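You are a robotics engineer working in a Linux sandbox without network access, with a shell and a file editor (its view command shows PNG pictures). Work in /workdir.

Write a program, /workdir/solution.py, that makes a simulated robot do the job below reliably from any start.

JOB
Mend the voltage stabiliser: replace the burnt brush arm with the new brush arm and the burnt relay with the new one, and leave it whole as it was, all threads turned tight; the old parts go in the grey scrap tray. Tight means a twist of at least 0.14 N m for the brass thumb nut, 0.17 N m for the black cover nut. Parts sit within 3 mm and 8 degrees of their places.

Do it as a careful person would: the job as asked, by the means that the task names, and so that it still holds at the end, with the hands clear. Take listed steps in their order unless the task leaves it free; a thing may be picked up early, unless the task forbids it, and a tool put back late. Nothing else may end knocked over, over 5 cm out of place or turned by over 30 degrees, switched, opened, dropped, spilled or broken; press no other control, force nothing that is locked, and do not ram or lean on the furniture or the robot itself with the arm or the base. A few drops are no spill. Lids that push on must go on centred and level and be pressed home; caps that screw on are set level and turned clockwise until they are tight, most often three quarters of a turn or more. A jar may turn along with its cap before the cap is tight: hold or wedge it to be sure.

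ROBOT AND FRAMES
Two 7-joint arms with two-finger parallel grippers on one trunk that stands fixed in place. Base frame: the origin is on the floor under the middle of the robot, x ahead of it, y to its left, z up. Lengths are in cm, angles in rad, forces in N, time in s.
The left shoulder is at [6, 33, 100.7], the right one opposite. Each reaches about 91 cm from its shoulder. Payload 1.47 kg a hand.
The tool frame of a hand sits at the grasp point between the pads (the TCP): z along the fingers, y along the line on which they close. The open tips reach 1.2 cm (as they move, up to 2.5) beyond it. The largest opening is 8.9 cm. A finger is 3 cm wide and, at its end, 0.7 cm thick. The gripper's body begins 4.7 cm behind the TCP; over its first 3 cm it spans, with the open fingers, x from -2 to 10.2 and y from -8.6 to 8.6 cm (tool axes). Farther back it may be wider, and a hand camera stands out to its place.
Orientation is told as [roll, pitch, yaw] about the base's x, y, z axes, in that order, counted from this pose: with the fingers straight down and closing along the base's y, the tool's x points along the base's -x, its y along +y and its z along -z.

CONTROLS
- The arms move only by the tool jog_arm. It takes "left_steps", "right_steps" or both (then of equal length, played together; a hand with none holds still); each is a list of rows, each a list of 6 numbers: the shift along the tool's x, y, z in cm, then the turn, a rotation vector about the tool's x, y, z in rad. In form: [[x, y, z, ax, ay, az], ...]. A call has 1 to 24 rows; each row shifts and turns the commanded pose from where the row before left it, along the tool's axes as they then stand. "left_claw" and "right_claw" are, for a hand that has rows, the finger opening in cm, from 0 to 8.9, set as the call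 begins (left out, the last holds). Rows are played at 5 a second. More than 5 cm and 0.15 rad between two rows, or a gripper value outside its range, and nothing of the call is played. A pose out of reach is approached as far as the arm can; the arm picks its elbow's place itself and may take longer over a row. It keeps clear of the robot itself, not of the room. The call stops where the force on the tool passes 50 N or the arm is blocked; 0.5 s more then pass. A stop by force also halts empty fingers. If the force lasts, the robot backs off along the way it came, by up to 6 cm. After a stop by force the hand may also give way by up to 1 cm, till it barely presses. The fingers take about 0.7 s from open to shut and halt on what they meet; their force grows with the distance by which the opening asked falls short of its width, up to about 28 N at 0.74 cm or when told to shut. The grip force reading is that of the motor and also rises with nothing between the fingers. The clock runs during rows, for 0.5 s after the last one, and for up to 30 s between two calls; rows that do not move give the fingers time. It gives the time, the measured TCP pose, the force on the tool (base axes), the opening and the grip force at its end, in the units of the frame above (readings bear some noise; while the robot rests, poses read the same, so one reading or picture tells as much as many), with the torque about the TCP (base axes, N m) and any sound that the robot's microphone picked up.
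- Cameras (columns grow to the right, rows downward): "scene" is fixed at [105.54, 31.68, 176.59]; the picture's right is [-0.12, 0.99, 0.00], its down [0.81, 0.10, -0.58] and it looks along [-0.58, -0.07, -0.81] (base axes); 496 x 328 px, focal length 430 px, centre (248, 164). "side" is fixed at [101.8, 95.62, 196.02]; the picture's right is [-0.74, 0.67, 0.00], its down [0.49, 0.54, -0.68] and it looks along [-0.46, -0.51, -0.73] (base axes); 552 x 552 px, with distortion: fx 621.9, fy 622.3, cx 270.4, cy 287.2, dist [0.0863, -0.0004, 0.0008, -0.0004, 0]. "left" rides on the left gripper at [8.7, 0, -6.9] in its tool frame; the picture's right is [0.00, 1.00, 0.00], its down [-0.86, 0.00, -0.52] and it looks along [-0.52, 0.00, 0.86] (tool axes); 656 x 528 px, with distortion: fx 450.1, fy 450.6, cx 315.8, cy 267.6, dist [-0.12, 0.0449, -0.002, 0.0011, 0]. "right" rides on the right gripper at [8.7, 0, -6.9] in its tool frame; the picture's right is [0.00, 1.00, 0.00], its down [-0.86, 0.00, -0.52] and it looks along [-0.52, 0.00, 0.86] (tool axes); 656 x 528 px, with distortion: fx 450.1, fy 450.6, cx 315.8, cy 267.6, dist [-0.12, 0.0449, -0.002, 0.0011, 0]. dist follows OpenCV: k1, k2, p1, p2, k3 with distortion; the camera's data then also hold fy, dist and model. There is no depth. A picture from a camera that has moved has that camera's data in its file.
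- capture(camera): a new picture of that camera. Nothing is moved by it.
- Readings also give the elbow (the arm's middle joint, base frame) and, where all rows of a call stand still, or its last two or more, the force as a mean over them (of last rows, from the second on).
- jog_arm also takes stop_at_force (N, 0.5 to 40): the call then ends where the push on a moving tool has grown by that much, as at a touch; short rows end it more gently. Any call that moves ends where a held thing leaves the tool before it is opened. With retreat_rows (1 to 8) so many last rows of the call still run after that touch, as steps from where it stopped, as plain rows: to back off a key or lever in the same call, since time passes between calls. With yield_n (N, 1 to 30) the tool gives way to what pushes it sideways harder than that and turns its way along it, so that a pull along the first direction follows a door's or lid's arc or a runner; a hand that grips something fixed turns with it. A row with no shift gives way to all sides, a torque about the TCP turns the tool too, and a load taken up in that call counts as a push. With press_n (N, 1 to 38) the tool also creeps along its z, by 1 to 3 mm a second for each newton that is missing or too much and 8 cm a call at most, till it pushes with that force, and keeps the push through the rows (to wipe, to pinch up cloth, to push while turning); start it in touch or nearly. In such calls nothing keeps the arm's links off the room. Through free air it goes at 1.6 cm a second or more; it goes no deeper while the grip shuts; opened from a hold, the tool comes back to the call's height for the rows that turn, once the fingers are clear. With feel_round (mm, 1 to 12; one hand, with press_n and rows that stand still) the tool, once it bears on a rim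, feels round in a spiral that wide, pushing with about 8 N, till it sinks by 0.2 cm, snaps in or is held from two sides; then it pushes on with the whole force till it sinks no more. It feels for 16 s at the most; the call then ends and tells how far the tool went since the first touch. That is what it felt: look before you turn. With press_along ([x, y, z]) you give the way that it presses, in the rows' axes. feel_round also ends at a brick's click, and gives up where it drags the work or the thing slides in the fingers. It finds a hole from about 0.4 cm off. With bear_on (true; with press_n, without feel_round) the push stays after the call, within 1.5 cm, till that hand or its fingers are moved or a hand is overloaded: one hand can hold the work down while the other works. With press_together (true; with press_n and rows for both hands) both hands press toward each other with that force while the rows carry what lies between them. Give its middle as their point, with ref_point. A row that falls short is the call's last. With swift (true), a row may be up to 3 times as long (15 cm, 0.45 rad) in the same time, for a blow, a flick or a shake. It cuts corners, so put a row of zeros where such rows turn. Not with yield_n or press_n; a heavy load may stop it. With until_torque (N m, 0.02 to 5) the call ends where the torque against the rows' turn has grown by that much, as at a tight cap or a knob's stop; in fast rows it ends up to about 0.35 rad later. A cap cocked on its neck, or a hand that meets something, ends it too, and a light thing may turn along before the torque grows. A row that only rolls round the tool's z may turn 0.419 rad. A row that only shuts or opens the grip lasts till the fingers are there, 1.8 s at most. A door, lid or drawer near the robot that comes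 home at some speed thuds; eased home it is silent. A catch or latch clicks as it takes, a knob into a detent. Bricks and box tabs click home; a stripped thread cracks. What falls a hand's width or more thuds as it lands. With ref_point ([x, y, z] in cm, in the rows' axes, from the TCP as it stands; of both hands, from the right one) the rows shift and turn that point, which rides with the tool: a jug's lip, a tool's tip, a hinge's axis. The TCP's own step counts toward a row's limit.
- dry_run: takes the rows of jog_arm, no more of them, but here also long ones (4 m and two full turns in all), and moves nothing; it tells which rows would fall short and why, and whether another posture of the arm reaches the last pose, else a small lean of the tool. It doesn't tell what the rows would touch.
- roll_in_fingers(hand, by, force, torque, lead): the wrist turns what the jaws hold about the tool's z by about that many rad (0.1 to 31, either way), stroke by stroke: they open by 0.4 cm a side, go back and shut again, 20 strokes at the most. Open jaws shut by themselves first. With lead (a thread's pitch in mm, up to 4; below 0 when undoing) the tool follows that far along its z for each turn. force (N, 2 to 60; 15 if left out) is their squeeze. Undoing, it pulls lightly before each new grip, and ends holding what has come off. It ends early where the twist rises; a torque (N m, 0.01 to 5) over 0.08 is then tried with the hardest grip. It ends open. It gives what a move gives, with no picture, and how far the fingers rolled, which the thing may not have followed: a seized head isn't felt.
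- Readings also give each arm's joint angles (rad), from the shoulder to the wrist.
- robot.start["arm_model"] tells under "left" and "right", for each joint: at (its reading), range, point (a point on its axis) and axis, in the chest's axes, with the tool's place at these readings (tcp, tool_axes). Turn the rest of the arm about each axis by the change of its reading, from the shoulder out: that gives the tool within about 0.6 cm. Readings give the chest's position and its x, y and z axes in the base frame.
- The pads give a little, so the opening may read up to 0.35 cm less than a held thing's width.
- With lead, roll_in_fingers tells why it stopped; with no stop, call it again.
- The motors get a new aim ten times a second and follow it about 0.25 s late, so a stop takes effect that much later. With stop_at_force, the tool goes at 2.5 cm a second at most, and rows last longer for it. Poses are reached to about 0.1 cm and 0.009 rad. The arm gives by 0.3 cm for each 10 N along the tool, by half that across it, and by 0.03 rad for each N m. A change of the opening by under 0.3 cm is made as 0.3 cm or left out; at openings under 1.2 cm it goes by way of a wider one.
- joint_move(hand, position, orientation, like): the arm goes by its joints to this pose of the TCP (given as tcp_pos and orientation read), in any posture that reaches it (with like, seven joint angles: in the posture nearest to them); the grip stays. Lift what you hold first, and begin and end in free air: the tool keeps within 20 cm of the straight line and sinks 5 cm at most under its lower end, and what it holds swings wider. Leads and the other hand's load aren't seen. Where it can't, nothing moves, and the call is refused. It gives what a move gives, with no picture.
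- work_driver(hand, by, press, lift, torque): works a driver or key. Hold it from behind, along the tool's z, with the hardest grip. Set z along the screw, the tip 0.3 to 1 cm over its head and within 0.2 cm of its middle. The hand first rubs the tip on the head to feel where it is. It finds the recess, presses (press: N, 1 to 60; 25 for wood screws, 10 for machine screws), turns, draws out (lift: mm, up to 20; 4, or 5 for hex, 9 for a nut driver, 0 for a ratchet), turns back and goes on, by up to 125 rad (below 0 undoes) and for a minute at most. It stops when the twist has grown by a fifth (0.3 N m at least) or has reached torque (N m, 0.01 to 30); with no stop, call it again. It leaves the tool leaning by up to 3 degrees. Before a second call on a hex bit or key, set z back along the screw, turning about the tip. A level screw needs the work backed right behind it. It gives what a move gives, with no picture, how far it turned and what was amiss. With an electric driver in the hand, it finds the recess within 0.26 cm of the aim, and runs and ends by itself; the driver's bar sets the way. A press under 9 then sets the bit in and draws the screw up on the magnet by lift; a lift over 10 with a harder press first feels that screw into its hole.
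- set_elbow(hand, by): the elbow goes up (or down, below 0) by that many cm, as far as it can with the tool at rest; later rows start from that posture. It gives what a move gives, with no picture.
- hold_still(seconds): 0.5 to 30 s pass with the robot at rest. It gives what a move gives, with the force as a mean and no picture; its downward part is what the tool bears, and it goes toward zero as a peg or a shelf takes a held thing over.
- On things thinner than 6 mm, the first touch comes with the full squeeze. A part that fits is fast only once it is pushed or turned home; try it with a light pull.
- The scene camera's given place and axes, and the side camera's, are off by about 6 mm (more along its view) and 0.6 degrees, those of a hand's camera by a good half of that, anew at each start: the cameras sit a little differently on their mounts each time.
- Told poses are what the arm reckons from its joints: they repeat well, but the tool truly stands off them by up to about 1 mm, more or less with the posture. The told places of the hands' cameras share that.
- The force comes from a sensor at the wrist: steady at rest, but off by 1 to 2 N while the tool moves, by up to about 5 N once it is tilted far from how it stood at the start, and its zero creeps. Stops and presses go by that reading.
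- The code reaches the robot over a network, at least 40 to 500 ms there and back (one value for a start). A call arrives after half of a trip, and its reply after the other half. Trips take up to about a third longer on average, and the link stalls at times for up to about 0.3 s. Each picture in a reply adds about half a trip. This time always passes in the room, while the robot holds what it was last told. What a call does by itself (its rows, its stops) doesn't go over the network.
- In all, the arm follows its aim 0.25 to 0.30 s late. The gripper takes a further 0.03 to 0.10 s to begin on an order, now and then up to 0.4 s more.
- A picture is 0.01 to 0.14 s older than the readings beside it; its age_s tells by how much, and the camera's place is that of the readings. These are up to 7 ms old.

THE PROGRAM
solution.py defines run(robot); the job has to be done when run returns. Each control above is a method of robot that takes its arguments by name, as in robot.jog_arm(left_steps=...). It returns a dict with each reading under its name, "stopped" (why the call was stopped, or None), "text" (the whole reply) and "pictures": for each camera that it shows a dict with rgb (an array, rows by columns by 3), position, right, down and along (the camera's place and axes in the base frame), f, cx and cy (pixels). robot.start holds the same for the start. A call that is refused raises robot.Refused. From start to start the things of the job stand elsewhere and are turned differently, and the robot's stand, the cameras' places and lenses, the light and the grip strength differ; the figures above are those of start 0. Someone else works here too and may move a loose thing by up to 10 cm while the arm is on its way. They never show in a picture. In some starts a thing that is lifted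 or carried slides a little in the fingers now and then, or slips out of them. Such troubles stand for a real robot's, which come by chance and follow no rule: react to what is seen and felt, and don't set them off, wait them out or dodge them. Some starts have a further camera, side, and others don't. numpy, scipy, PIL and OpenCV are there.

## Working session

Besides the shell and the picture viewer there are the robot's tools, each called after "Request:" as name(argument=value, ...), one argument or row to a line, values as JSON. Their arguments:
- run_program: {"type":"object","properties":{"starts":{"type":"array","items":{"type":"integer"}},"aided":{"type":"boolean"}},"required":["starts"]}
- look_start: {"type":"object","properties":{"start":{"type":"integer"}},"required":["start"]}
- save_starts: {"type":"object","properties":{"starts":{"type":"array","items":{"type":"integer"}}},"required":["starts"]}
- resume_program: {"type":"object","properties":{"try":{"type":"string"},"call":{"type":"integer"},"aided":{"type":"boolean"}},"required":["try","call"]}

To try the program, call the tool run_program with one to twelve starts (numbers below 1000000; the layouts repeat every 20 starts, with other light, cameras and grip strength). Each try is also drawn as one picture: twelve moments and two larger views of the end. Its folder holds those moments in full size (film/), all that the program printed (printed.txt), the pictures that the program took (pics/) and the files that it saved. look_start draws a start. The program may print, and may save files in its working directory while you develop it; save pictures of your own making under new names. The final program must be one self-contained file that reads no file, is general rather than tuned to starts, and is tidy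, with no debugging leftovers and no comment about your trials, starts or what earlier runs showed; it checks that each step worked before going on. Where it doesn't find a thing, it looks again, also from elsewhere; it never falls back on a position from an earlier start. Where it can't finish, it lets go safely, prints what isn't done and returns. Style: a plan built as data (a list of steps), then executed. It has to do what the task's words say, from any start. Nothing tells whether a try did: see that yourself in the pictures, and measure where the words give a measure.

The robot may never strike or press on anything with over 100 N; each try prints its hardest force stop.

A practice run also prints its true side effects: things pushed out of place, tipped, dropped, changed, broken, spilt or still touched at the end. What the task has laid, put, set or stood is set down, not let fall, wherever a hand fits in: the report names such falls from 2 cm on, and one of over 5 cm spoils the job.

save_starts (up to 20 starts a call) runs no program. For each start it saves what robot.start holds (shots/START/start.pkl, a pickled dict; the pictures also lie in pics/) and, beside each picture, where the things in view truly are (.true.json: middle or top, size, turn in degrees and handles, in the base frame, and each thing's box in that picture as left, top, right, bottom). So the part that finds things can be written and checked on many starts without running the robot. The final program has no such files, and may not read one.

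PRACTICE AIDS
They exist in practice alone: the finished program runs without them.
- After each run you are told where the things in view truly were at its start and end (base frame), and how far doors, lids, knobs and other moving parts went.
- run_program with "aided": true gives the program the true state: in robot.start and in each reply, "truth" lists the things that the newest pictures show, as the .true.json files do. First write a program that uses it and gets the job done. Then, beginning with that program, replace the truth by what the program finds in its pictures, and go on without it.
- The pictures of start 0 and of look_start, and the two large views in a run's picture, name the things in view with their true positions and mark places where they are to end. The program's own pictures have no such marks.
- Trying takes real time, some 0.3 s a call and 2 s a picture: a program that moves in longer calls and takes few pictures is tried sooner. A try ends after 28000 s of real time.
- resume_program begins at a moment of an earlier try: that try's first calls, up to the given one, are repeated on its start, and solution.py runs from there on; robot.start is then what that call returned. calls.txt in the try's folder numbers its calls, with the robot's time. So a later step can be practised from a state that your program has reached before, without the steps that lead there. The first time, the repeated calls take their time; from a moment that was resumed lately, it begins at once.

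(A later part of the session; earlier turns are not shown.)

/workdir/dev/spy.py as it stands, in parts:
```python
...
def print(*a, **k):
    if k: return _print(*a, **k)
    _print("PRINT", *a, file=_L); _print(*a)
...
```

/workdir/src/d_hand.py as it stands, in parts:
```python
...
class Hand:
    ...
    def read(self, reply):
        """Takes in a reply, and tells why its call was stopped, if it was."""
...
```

Request:
run_program(
  starts=[120,121,123,127,131,132,134,136],
  aided=true,
)

```text
start 120: the program ran to its end; ended at 1662 s after 885 calls; force stops 0; side effects: none; picture: runs/031_start120/film.png
truly, at the start (base frame, cm): voltage stabiliser middle [60.1, 28.0, 81.1], turned -65.0 degrees; new brush arm middle [63.4, 2.1, 77.6], turned -81.0 degrees; red steel cover middle [60.1, 28.0, 82.4], turned -65.0 degrees; new relay middle [69.3, 3.2, 78.9], turned -81.0 degrees; black cover nut middle [66.7, 23.3, 85.8], turned -65.0 degrees; black cover nut middle [53.5, 32.6, 85.8], turned -65.0 degrees; scrap top [64.7, -14.5, 76.4], turned -77.0 degrees; green spares tray middle [66.3, 2.7, 76.8], turned -81.0 degrees; grey scrap tray middle [64.7, -14.5, 77.4], turned -77.0 degrees
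truly, at the end (base frame, cm): voltage stabiliser middle [60.1, 28.0, 81.1], turned -65.0 degrees; new brush arm middle [55.3, 12.6, 76.8], turned -60.0 degrees; red steel cover middle [61.1, 57.2, 81.6], turned -65.0 degrees; new relay middle [69.3, 3.2, 78.9], turned -81.0 degrees; brass thumb nut middle [59.3, 30.5, 83.3], turned -11.0 degrees; black cover nut middle [70.1, 41.1, 76.8], turned -104.0 degrees; black cover nut middle [51.9, 12.2, 76.8], turned -28.0 degrees; burnt brush arm middle [65.4, -14.6, 77.0], turned -39.0 degrees; burnt relay middle [65.2, 25.1, 79.2], turned -155.0 degrees; scrap top [64.7, -14.5, 76.4], turned -77.0 degrees; green spares tray middle [66.3, 2.7, 76.8], turned -81.0 degrees; grey scrap tray middle [64.7, -14.5, 77.4], turned -77.0 degrees; steel parts dish middle [92.0, -8.0, 77.0], turned -90.0 degrees; white solvent dish middle [84.0, -19.0, 77.7], turned -90.0 degrees; spliced stiff wire middle [102.2, -9.4, 76.3], turned -82.0 degrees; alcohol bottle middle [100.0, -19.5, 81.8], turned -90.0 degrees
truly, parts that move: nipper handle turns from 0 (shut) to 30 (open) degrees: 29.8 at the start, 29.8 to 29.8 on the way, 29.8 at the end; tweezer leaf turns from 0 (shut) to 3 (open) degrees: 3.2 at the start, 3.2 to 3.2 on the way, 3.2 at the end; iron temperature wheel turns from -125 (shut) to 125 (open) degrees: 25 at the start, 25 to 25 on the way, 25 at the end
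drop brass nut 266
T#268 the part slipped from the fingers
CASE brass nut take_off OK 301
drop burnt arm 315
T#317 the part slipped from the fingers
CASE burnt arm scrap OK 353
drop burnt relay 401
T#403 the part slipped from the fingers
T#505 there is no way to grip the burnt relay
T#509 there is no way to grip the burnt relay
T#513 there is no way to grip the burnt relay
CASE burnt relay scrap there is no way to grip the burnt relay 513
drop new arm 527
T#529 the part slipped from the fingers
T#621 the new arm is not to be seen
T#745 the new arm is no longer where it was
T#768 the new arm is no longer where it was
CASE new arm put_on the new arm is no longer where it was 768
drop brass nut 783
T#785 the part slipped from the fingers
CASE brass nut screw_on OK 879
T#882 there is no way to grip the new relay
CASE new relay setup failed there is no way to grip the new relay
calls 885 time 1661.6

start 121: the program ran to its end; ended at 1322 s after 756 calls; force stops 0; side effects: none; picture: runs/031_start121/film.png
truly, at the start (base frame, cm): voltage stabiliser middle [62.2, 39.0, 81.1], turned -134.0 degrees; new brush arm middle [59.8, 5.3, 77.6], turned -90.0 degrees; red steel cover middle [62.2, 39.0, 82.4], turned -134.0 degrees; new relay middle [65.8, 5.5, 78.9], turned -90.0 degrees; black cover nut middle [60.2, 31.2, 85.8], turned -134.0 degrees; black cover nut middle [64.2, 46.8, 85.8], turned -134.0 degrees; scrap top [68.7, -13.1, 76.4], turned -114.0 degrees
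truly, at the end (base frame, cm): voltage stabiliser middle [62.0, 39.0, 81.1], turned -136.0 degrees; new brush arm middle [62.9, 39.4, 81.8], turned -136.0 degrees; red steel cover middle [60.0, 68.0, 81.6], turned -106.0 degrees; new relay middle [65.8, 5.5, 78.9], turned -90.0 degrees; brass thumb nut middle [62.8, 34.7, 77.5], turned 89.0 degrees; black cover nut middle [69.9, 24.0, 76.8], turned -155.0 degrees; black cover nut middle [51.9, 49.9, 76.8], turned -177.0 degrees; burnt brush arm middle [68.8, -17.1, 77.0], turned 150.0 degrees; burnt relay middle [55.3, 38.7, 79.2], turned -127.0 degrees; scrap top [68.8, -13.2, 76.4], turned -114.0 degrees; green spares tray middle [62.8, 5.5, 76.8], turned -90.0 degrees; grey scrap tray middle [68.8, -13.2, 77.4], turned -114.0 degrees; steel parts dish middle [92.0, -8.0, 77.0], turned -90.0 degrees; white solvent dish middle [84.0, -19.0, 77.7], turned -90.0 degrees; soldering iron cord middle [87.1, 38.5, 76.7]; spliced stiff wire middle [102.2, -9.4, 76.3], turned -82.0 degrees
truly, parts that move: nipper handle turns from 0 (shut) to 30 (open) degrees: 29.8 at the start, 29.8 to 29.8 on the way, 29.8 at the end; iron temperature wheel turns from -125 (shut) to 125 (open) degrees: 25 at the start, 25 to 25 on the way, 25 at the end; tweezer leaf turns from 0 (shut) to 3 (open) degrees: 3.2 at the start, 3.2 to 3.2 on the way, 3.2 at the end
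drop brass nut 261
T#263 the part slipped from the fingers
CASE brass nut take_off OK 301
drop burnt arm 316
T#318 the part slipped from the fingers
CASE burnt arm scrap OK 354
drop burnt relay 401
T#403 the part slipped from the fingers
T#458 there is no way to grip the burnt relay
T#462 there is no way to grip the burnt relay
T#466 there is no way to grip the burnt relay
CASE burnt relay scrap there is no way to grip the burnt relay 466
drop new arm 482
T#484 the part slipped from the fingers
T#530 the new arm is no longer where it was
T#573 the new arm is no longer where it was
CASE new arm put_on OK 701
drop brass nut 715
T#717 the part slipped from the fingers
T#735 there is no way to grip the brass nut
T#743 there is no way to grip the brass nut
T#749 there is no way to grip the brass nut
CASE brass nut screw_on there is no way to grip the brass nut 749
T#753 there is no way to grip the new relay
CASE new relay setup failed there is no way to grip the new relay
calls 756 time 1322.0

start 123: the program ran to its end; ended at 1312 s after 638 calls; force stops 0; side effects: vs relay old was dropped, not set down; picture: runs/031_start123/film.png
truly, at the start (base frame, cm): voltage stabiliser middle [51.3, 30.6, 81.1], turned -104.0 degrees; new brush arm middle [51.3, -3.2, 77.6], turned -72.0 degrees; red steel cover middle [51.3, 30.6, 82.4], turned -104.0 degrees; new relay middle [57.0, -1.2, 78.9], turned -72.0 degrees; black cover nut middle [53.5, 22.9, 85.8], turned -104.0 degrees; black cover nut middle [49.1, 38.4, 85.8], turned -104.0 degrees; scrap top [59.5, -19.5, 76.4], turned -70.0 degrees; green spares tray middle [54.1, -2.1, 76.8], turned -72.0 degrees; grey scrap tray middle [59.5, -19.5, 77.4], turned -70.0 degrees
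truly, at the end (base frame, cm): voltage stabiliser middle [51.3, 30.6, 81.1], turned -104.0 degrees; new brush arm middle [62.6, 21.7, 76.6], turned -11.0 degrees; red steel cover middle [52.0, 58.0, 81.6], turned -104.0 degrees; new relay middle [40.8, 8.1, 77.4], turned 144.0 degrees; brass thumb nut middle [49.9, 33.1, 82.0], turned -87.0 degrees; black cover nut middle [59.9, 13.9, 76.8], turned -61.0 degrees; black cover nut middle [48.0, 12.9, 76.8], turned -62.0 degrees; burnt brush arm middle [59.0, -20.4, 77.2], turned 136.0 degrees; burnt relay middle [48.0, 3.8, 77.5], turned -136.0 degrees; scrap top [59.5, -19.5, 76.4], turned -70.0 degrees; green spares tray middle [54.2, -2.2, 76.8], turned -72.0 degrees; grey scrap tray middle [59.5, -19.5, 77.4], turned -70.0 degrees
truly, parts that move: iron temperature wheel turns from -125 (shut) to 125 (open) degrees: 25 at the start, 25 to 25 on the way, 25 at the end; nipper handle turns from 0 (shut) to 30 (open) degrees: 29.8 at the start, 29.8 to 29.8 on the way, 29.8 at the end
drop brass nut 261
T#263 the part slipped from the fingers
CASE brass nut take_off OK 297
drop burnt arm 313
T#315 the part slipped from the fingers
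CASE burnt arm scrap OK 355
T#400 the hand met something on its way down
CASE burnt relay setup failed the hand met something on its way down
T#413 the part slipped from the fingers
CASE new arm setup failed the part slipped from the fingers
drop brass nut 435
T#437 the part slipped from the fingers
T#476 the brass nut is no longer where it was
T#518 the brass nut is no longer where it was
T#538 the fingers met something on their way to the brass nut
CASE brass nut screw_on the fingers met something on their way to the brass nut 538
drop new relay 553
T#555 the part slipped from the fingers
T#629 the left hand did not get through
T#632 the left hand did not get through
T#635 the left hand did not get through
CASE new relay plug_in the left hand did not get through 635
calls 638 time 1311.9

start 127: the program ran to its end; ended at 1401 s after 704 calls; force stops 0; side effects: none; picture: runs/031_start127/film.png
truly, at the start (base frame, cm): voltage stabiliser middle [56.5, 15.9, 81.1], turned -91.0 degrees; new brush arm middle [58.5, -3.9, 77.6], turned -96.0 degrees; red steel cover middle [56.5, 15.9, 82.4], turned -91.0 degrees; new relay middle [64.5, -4.5, 78.9], turned -96.0 degrees; black cover nut middle [60.3, 8.8, 85.8], turned -91.0 degrees; black cover nut middle [52.6, 23.0, 85.8], turned -91.0 degrees; scrap top [49.1, -23.1, 76.4], turned -65.0 degrees; grey scrap tray middle [49.1, -23.1, 77.4], turned -65.0 degrees; green spares tray middle [61.5, -4.1, 76.8], turned -96.0 degrees
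truly, at the end (base frame, cm): voltage stabiliser middle [56.5, 15.9, 81.1], turned -91.0 degrees; new brush arm middle [56.8, 17.0, 81.8], turned -91.0 degrees; red steel cover middle [53.0, 42.8, 81.6], turned -91.0 degrees; new relay middle [59.6, -7.2, 77.4], turned 102.0 degrees; brass thumb nut middle [60.6, 10.5, 77.5], turned -40.0 degrees; black cover nut middle [45.0, -4.0, 76.8], turned -161.0 degrees; black cover nut middle [41.9, 4.9, 76.8], turned -58.0 degrees; burnt brush arm middle [47.3, -19.5, 77.0], turned -120.0 degrees; burnt relay middle [50.0, -23.3, 77.4], turned -150.0 degrees; scrap top [49.1, -23.1, 76.4], turned -65.0 degrees; green spares tray middle [61.5, -4.2, 76.8], turned -96.0 degrees; grey scrap tray middle [49.1, -23.1, 77.4], turned -65.0 degrees; steel parts dish middle [82.0, -18.0, 77.0], turned -90.0 degrees; white solvent dish middle [74.0, -29.0, 77.7], turned -90.0 degrees; spliced stiff wire middle [92.2, -19.4, 76.3], turned -82.0 degrees; alcohol bottle middle [90.0, -29.5, 81.8], turned -90.0 degrees
truly, parts that move: iron temperature wheel turns from -125 (shut) to 125 (open) degrees: 25 at the start, 25 to 25 on the way, 25 at the end; nipper handle turns from 0 (shut) to 30 (open) degrees: 29.8 at the start, 29.8 to 29.8 on the way, 29.8 at the end
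drop brass nut 259
T#261 the part slipped from the fingers
T#302 the fingers met something on their way to the brass nut
T#322 there is no way to grip the brass nut
T#326 there is no way to grip the brass nut
CASE brass nut take_off there is no way to grip the brass nut 326
drop burnt arm 340
T#342 the part slipped from the fingers
CASE burnt arm scrap OK 378
drop burnt relay 422
T#424 the part slipped from the fingers
CASE burnt relay scrap OK 436
drop new arm 450
T#452 the part slipped from the fingers
CASE new arm put_on OK 548
drop brass nut 584
T#586 the part slipped from the fingers
T#604 there is no way to grip the brass nut
T#627 there is no way to grip the brass nut
T#633 there is no way to grip the brass nut
CASE brass nut screw_on there is no way to grip the brass nut 633
drop new relay 648
T#650 the part slipped from the fingers
T#689 there is no way to grip the new relay
T#695 there is no way to grip the new relay
T#701 there is no way to grip the new relay
CASE new relay plug_in there is no way to grip the new relay 701
calls 704 time 1401.0

start 131: the program ran to its end; ended at 689 s after 392 calls; force stops 0; side effects: none; picture: runs/031_start131/film.png
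truly, at the start (base frame, cm): voltage stabiliser middle [41.2, 17.3, 81.1], turned -72.0 degrees; new brush arm middle [52.3, -1.2, 77.6], turned -85.0 degrees; red steel cover middle [41.2, 17.3, 82.4], turned -72.0 degrees; new relay middle [58.2, -0.5, 78.9], turned -85.0 degrees; black cover nut middle [47.2, 11.8, 85.8], turned -72.0 degrees; black cover nut middle [35.3, 22.7, 85.8], turned -72.0 degrees; scrap top [49.1, -18.0, 76.4], turned -109.0 degrees; grey scrap tray middle [49.1, -18.0, 77.4], turned -109.0 degrees; green spares tray middle [55.3, -0.8, 76.8], turned -85.0 degrees; large screwdriver middle [81.0, 38.5, 77.1], turned -15.0 degrees; soldering iron cord middle [72.1, 33.5, 76.7]
truly, at the end (base frame, cm): voltage stabiliser middle [41.2, 17.3, 81.1], turned -72.0 degrees; new brush arm middle [52.3, -1.2, 77.6], turned -85.0 degrees; red steel cover middle [48.0, 43.9, 81.6], turned -101.0 degrees; new relay middle [58.2, -0.5, 78.9], turned -85.0 degrees; brass thumb nut middle [56.1, 12.9, 76.7], turned -123.0 degrees; black cover nut middle [39.1, -2.0, 76.8], turned -51.0 degrees; black cover nut middle [56.1, 20.9, 76.8], turned -11.0 degrees; burnt brush arm middle [48.6, -20.3, 77.0], turned -50.0 degrees; burnt relay middle [41.9, 12.5, 80.6], turned -72.0 degrees; scrap top [49.2, -18.3, 76.4], turned -108.0 degrees; green spares tray middle [55.3, -0.8, 76.8], turned -85.0 degrees; grey scrap tray middle [49.2, -18.3, 77.4], turned -108.0 degrees; soldering iron cord middle [72.1, 33.5, 76.7]
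truly, parts that move: iron temperature wheel turns from -125 (shut) to 125 (open) degrees: 25 at the start, 25 to 25 on the way, 25 at the end; nipper handle turns from 0 (shut) to 30 (open) degrees: 29.8 at the start, 29.8 to 29.8 on the way, 29.8 at the end; bench outlet switch turns from -12 (shut) to 12 (open) degrees: -12 at the start, -12 to -12 on the way, -12 at the end
T#106 the part slipped from the fingers
drop brass nut 287
T#289 the part slipped from the fingers
CASE brass nut take_off OK 321
drop burnt arm 336
T#338 the part slipped from the fingers
T#349 the part slipped from the fingers
CASE burnt arm scrap OK 385
FAILED ('inspect',) Refused('it found no way there; nothing moved')
calls 391 time 689.2

start 132: the program ran to its end; ended at 2982 s after 1379 calls; force stops 0; side effects: vs arm old was dropped, not set down; picture: runs/031_start132/film.png
truly, at the start (base frame, cm): voltage stabiliser middle [46.2, 22.1, 81.1], turned -93.0 degrees; new brush arm middle [53.7, -10.0, 77.6], turned -99.0 degrees; red steel cover middle [46.2, 22.1, 82.4], turned -93.0 degrees; new relay middle [59.7, -10.8, 78.9], turned -99.0 degrees; black cover nut middle [49.7, 14.9, 85.8], turned -93.0 degrees; black cover nut middle [42.6, 29.3, 85.8], turned -93.0 degrees; scrap top [45.6, -26.5, 76.4], turned -99.0 degrees; green spares tray middle [56.7, -10.3, 76.8], turned -99.0 degrees; grey scrap tray middle [45.6, -26.5, 77.4], turned -99.0 degrees; iron temperature wheel middle [72.4, 54.6, 77.9], turned to 25.0 degrees (shut -125.0, open 125.0)
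truly, at the end (base frame, cm): voltage stabiliser middle [46.1, 22.1, 81.1], turned -93.0 degrees; new brush arm middle [46.5, 23.1, 81.8], turned -93.0 degrees; red steel cover middle [47.9, 49.0, 81.6], turned -93.0 degrees; new relay middle [40.8, -4.9, 78.0], turned 133.0 degrees; black cover nut middle [57.2, -1.0, 76.8], turned 114.0 degrees; black cover nut middle [40.9, 5.1, 76.8], turned -108.0 degrees; burnt brush arm middle [49.2, 16.8, 77.9], turned 52.0 degrees; burnt relay middle [46.6, -24.0, 77.4], turned -146.0 degrees; scrap top [45.6, -26.5, 76.4], turned -99.0 degrees; green spares tray middle [56.7, -10.3, 76.8], turned -99.0 degrees; grey scrap tray middle [45.6, -26.5, 77.4], turned -99.0 degrees; steel parts dish middle [77.0, -23.0, 77.0], turned -90.0 degrees; white solvent dish middle [69.0, -34.0, 77.7], turned -90.0 degrees; soldering iron cord middle [72.1, 23.5, 76.7]
truly, parts that move: iron temperature wheel turns from -125 (shut) to 125 (open) degrees: 25 at the start, 25 to 25 on the way, 25 at the end; nipper handle turns from 0 (shut) to 30 (open) degrees: 29.8 at the start, 29.8 to 29.8 on the way, 29.8 at the end; tweezer leaf turns from 0 (shut) to 3 (open) degrees: 3.2 at the start, 3.2 to 3.2 on the way, 3.2 at the end; pump release button slides from 0 (shut) to 2 (open) mm: -0 at the start, -0 to -0 on the way, -0 at the end
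drop brass nut 262
T#264 the part slipped from the fingers
T#366 the brass nut is not to be seen
T#461 the brass nut is not to be seen
T#563 the brass nut is not to be seen
CASE brass nut take_off the brass nut is not to be seen 563
drop burnt arm 580
T#582 the part slipped from the fingers
T#666 the burnt arm is not to be seen
T#749 the burnt arm is not to be seen
T#832 the burnt arm is not to be seen
CASE burnt arm scrap the burnt arm is not to be seen 832
drop burnt relay 875
T#877 the part slipped from the fingers
T#898 the fingers met something on their way to the burnt relay
T#907 the fingers met something on their way to the burnt relay
CASE burnt relay scrap OK 932
drop new arm 949
T#951 the part slipped from the fingers
CASE new arm put_on OK 1004
T#1104 the brass nut is not to be seen
CASE brass nut setup failed the brass nut is not to be seen
drop new relay 1118
T#1120 the part slipped from the fingers
T#1235 the new relay is not home
T#1344 the new relay does not find its slots
T#1369 the new relay does not find its slots
CASE new relay plug_in the new relay does not find its slots 1369
calls 1379 time 2981.7

start 134: the program ran to its end; ended at 1782 s after 920 calls; force stops 0; side effects: vs relay is still touched; picture: runs/031_start134/film.png
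truly, at the start (base frame, cm): voltage stabiliser middle [55.0, 25.0, 81.1], turned -78.0 degrees; new brush arm middle [48.9, -4.1, 77.6], turned -97.0 degrees; red steel cover middle [55.0, 25.0, 82.4], turned -78.0 degrees; new relay middle [54.9, -4.7, 78.9], turned -97.0 degrees; black cover nut middle [60.4, 19.0, 85.8], turned -78.0 degrees; black cover nut middle [49.6, 31.0, 85.8], turned -78.0 degrees; scrap top [49.3, -24.0, 76.4], turned -128.0 degrees; green spares tray middle [51.9, -4.3, 76.8], turned -97.0 degrees; grey scrap tray middle [49.3, -24.0, 77.4], turned -128.0 degrees
truly, at the end (base frame, cm): voltage stabiliser middle [55.0, 25.0, 81.1], turned -78.0 degrees; new brush arm middle [52.2, 25.6, 81.8], turned -74.0 degrees; red steel cover middle [51.1, 52.1, 81.6], turned -78.0 degrees; new relay middle [55.3, 20.1, 80.6], turned 103.0 degrees; brass thumb nut middle [57.7, -3.7, 77.1], turned 148.0 degrees; black cover nut middle [60.0, 8.1, 76.8], turned -110.0 degrees; black cover nut middle [43.9, 10.1, 76.8], turned -35.0 degrees; burnt brush arm middle [49.5, -23.3, 77.0], turned -142.0 degrees; burnt relay middle [49.8, -21.7, 78.6], turned 37.0 degrees; scrap top [49.3, -24.0, 76.4], turned -128.0 degrees; soldering iron cord middle [77.1, 28.5, 76.7]; green spares tray middle [52.0, -4.3, 76.8], turned -97.0 degrees; large screwdriver middle [86.0, 33.5, 77.1], turned -15.0 degrees; small screwdriver middle [88.3, 29.2, 76.7], turned -18.0 degrees; nipper handle middle [86.5, 34.0, 77.8], turned to 29.8 degrees (shut 0.0, open 30.0); wire nippers middle [85.8, 38.7, 76.7], turned 5.0 degrees
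truly, parts that move: iron temperature wheel turns from -125 (shut) to 125 (open) degrees: 25 at the start, 25 to 25 on the way, 25 at the end; nipper handle turns from 0 (shut) to 30 (open) degrees: 29.8 at the start, 29.8 to 29.8 on the way, 29.8 at the end; tweezer leaf turns from 0 (shut) to 3 (open) degrees: 3.2 at the start, 3.2 to 3.2 on the way, 3.2 at the end; pump release button slides from 0 (shut) to 2 (open) mm: -0 at the start, -0 to -0 on the way, -0 at the end
T#195 the part slipped from the fingers
drop brass nut 290
T#292 the part slipped from the fingers
CASE brass nut take_off OK 324
drop burnt arm 338
T#340 the part slipped from the fingers
CASE burnt arm scrap OK 378
drop burnt relay 419
T#421 the part slipped from the fingers
CASE burnt relay scrap OK 457
drop new arm 471
T#473 the part slipped from the fingers
T#577 the new arm is not to be seen
T#674 the new arm is not to be seen
T#777 the new arm is not to be seen
CASE new arm put_on the new arm is not to be seen 777
T#803 the left hand did not get through
CASE brass nut setup failed the left hand did not get through
drop new relay 817
T#819 the part slipped from the fingers
CASE new relay plug_in OK 919
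calls 920 time 1781.6

start 136: the program ran to its end; ended at 1587 s after 865 calls; force stops 0; side effects: vs relay is still touched; picture: runs/031_start136/film.png
truly, at the start (base frame, cm): voltage stabiliser middle [56.5, 20.0, 81.1], turned -113.0 degrees; new brush arm middle [58.2, 1.1, 77.6], turned -103.0 degrees; red steel cover middle [56.5, 20.0, 82.4], turned -113.0 degrees; new relay middle [64.0, -0.2, 78.9], turned -103.0 degrees; black cover nut middle [57.4, 12.0, 85.8], turned -113.0 degrees; black cover nut middle [55.6, 28.0, 85.8], turned -113.0 degrees; scrap top [50.6, -17.4, 76.4], turned -97.0 degrees; grey scrap tray middle [50.6, -17.4, 77.4], turned -97.0 degrees; green spares tray middle [61.1, 0.5, 76.8], turned -103.0 degrees
truly, at the end (base frame, cm): voltage stabiliser middle [56.5, 20.0, 81.1], turned -113.0 degrees; new brush arm middle [57.3, 20.8, 81.8], turned -113.0 degrees; red steel cover middle [52.0, 45.0, 81.6], turned -171.0 degrees; new relay middle [53.8, 15.9, 80.6], turned -114.0 degrees; brass thumb nut middle [53.9, 25.9, 77.9], turned 101.0 degrees; black cover nut middle [44.0, 28.9, 76.8], turned -69.0 degrees; black cover nut middle [44.8, 6.1, 76.8], turned -106.0 degrees; burnt brush arm middle [50.5, -19.4, 77.0], turned 130.0 degrees; burnt relay middle [52.2, -15.5, 78.4], turned -138.0 degrees; scrap top [50.6, -17.4, 76.4], turned -97.0 degrees; green spares tray middle [61.1, 0.5, 76.8], turned -103.0 degrees; soldering iron cord middle [77.1, 33.5, 76.7]; grey scrap tray middle [50.6, -17.4, 77.4], turned -97.0 degrees; large screwdriver middle [86.0, 38.5, 77.1], turned -15.0 degrees; steel parts dish middle [82.0, -13.0, 77.0], turned -90.0 degrees
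truly, parts that move: iron temperature wheel turns from -125 (shut) to 125 (open) degrees: 25 at the start, 25 to 25 on the way, 25 at the end; nipper handle turns from 0 (shut) to 30 (open) degrees: 29.8 at the start, 29.8 to 29.8 on the way, 29.8 at the end; tweezer leaf turns from 0 (shut) to 3 (open) degrees: 3.2 at the start, 3.2 to 3.2 on the way, 3.2 at the end; pump release button slides from 0 (shut) to 2 (open) mm: -0 at the start, -0 to -0 on the way, -0 at the end
drop brass nut 263
T#265 the part slipped from the fingers
T#361 the brass nut is not to be seen
T#462 the brass nut is not to be seen
T#557 the brass nut is not to be seen
CASE brass nut take_off the brass nut is not to be seen 557
drop burnt arm 574
T#576 the part slipped from the fingers
CASE burnt arm scrap OK 612
drop burnt relay 656
T#658 the part slipped from the fingers
CASE burnt relay scrap OK 670
drop new arm 687
T#689 the part slipped from the fingers
CASE new arm put_on OK 789
T#803 there is no way to grip the brass nut
CASE brass nut setup failed there is no way to grip the brass nut
drop new relay 818
T#820 the part slipped from the fingers
CASE new relay plug_in OK 864
calls 865 time 1587.2
```

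```bash
cd /workdir && cat > dev/drops.py <<'EOF'
import sys,glob,re,numpy as np
TN={'brass nut':'brass thumb nut','burnt arm':'burnt brush arm','new arm':'new brush arm','burnt relay':'burnt relay','new relay':'new relay','first cover nut':'black cover nut','second cover nut':'black cover nut','cover':'red steel cover'}
for f in sorted(glob.glob(f'/workdir/runs/{sys.argv[1]}*/log.txt')):
    L=open(f).read().split('\n'); box=None; n=0
    for i,l in enumerate(L):
        if l.startswith('  #'): n=int(l.split()[0][1:])
        if 'TRUE voltage stabiliser' in l: box=list(map(float,l.split()[-5:]))
        if l.startswith('FORCED DROP'):
            name=l[12:]; t=None; tr=[]; m=[]
            for k in L[i+3:]:
                if 'TRUE '+TN[name] in k and t is None: t=list(map(float,k.split()[-5:]))
                if k.startswith('TROUBLE') and 'slipped' not in k: tr.append(' '.join(k.split('@')[0].split()[-4:]))
                if k.startswith(('CASE END','FORCED','STEP')): break
            s='not seen'
            if t:
                a=np.radians(box[3]); d=np.array(t[:2])-box[:2]; x,y=d@[np.cos(a),np.sin(a)],d@[-np.sin(a),np.cos(a)]
                s=f"({x:5.1f},{y:5.1f},{t[2]-76:4.1f}) yaw{(t[3]-box[3]+180)%360-180:5.0f} tilt{t[4]:4.0f}"
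            print(f[-11:-8],n,f'{name:11}',s,'OK' if k.endswith('OK') or k.startswith('STEP') else 'FAIL',tr[:1])
EOF
python dev/drops.py 031 | sort -k3,4 -s
```

```text
120 266 brass nut   ( -2.6,  0.4, 7.8) yaw  -44 tilt   0 OK []
120 783 brass nut   ( -2.6,  0.4, 7.8) yaw  163 tilt   0 OK []
121 261 brass nut   ( -2.7,  4.6, 5.7) yaw   89 tilt 162 OK []
121 715 brass nut   (  2.4,  3.6, 1.5) yaw -135 tilt   0 FAIL ['grip the brass nut']
123 261 brass nut   ( -5.6,  2.0, 5.7) yaw   32 tilt   0 OK []
123 435 brass nut   ( -2.1, -2.0, 6.0) yaw   16 tilt  44 FAIL ['longer where it was']
127 259 brass nut   ( -1.3,  4.6, 5.7) yaw   74 tilt 165 FAIL ['to the brass nut']
127 584 brass nut   (  5.3,  4.2, 1.5) yaw   51 tilt   0 FAIL ['grip the brass nut']
131 287 brass nut   ( -1.0, -2.5, 5.7) yaw    5 tilt   0 OK []
132 262 brass nut   ( -5.4, -4.2, 1.8) yaw  166 tilt  90 FAIL ['not to be seen']
134 290 brass nut   ( -9.2,  4.7, 1.0) yaw  100 tilt  90 OK []
136 263 brass nut   ( -4.4, -4.7, 1.9) yaw -147 tilt  61 FAIL ['not to be seen']
120 315 burnt arm   ( -1.2,  0.3, 6.8) yaw    0 tilt  35 OK []
121 316 burnt arm   ( -1.1,  0.4, 6.8) yaw    2 tilt  31 OK []
123 313 burnt arm   ( -1.0,  2.6, 5.8) yaw  -24 tilt  90 OK []
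127 340 burnt arm   ( -1.4,  2.3, 5.8) yaw    4 tilt   2 OK []
131 336 burnt arm   ( -1.2,  0.3,10.0) yaw   -1 tilt  15 OK []
132 580 burnt arm   (  5.1,  3.4, 1.9) yaw  145 tilt  97 FAIL ['not to be seen']
134 338 burnt arm   ( -1.8, -0.9, 5.8) yaw   -1 tilt   0 OK []
136 574 burnt arm   ( -1.0, -0.7, 5.8) yaw    1 tilt   1 OK []
120 401 burnt relay (  4.9,  3.4, 3.2) yaw  -90 tilt 164 FAIL ['grip the burnt relay']
121 401 burnt relay (  5.0, -4.8, 3.2) yaw    7 tilt 178 FAIL ['grip the burnt relay']
127 422 burnt relay (  4.9, -0.7, 8.2) yaw    1 tilt   0 OK []
132 875 burnt relay ( 17.6, 14.8, 1.0) yaw  -17 tilt  90 OK ['to the burnt relay']
134 419 burnt relay ( 20.6,  9.6, 1.0) yaw  136 tilt  90 OK []
136 656 burnt relay (  5.0, -0.9, 8.3) yaw    0 tilt   0 OK []
120 527 new arm     ( -1.5, -2.9, 5.8) yaw    1 tilt 180 FAIL ['not to be seen']
121 482 new arm     ( -1.5, -1.1, 6.4) yaw  -21 tilt 100 OK ['longer where it was']
127 450 new arm     ( -1.1,  0.4, 5.8) yaw    1 tilt   1 OK []
132 949 new arm     ( -1.0,  0.3, 5.8) yaw    0 tilt   1 OK []
134 471 new arm     ( -1.2, -2.6, 5.8) yaw    4 tilt 180 FAIL ['not to be seen']
136 687 new arm     ( -0.8,  0.6, 6.9) yaw   -6 tilt  34 OK []
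123 553 new relay   (  5.7, -4.4, 3.2) yaw    1 tilt 172 FAIL ['did not get through']
127 648 new relay   ( 23.0,  3.5, 1.4) yaw -167 tilt  90 FAIL ['grip the new relay']
132 1118 new relay   ( 13.9, -5.0, 2.0) yaw   58 tilt 180 FAIL ['relay is not home']
134 817 new relay   ( 14.8,  4.8, 1.4) yaw  -73 tilt  90 OK []
136 818 new relay   (  4.7, -0.8, 8.3) yaw   -1 tilt   0 OK []
```

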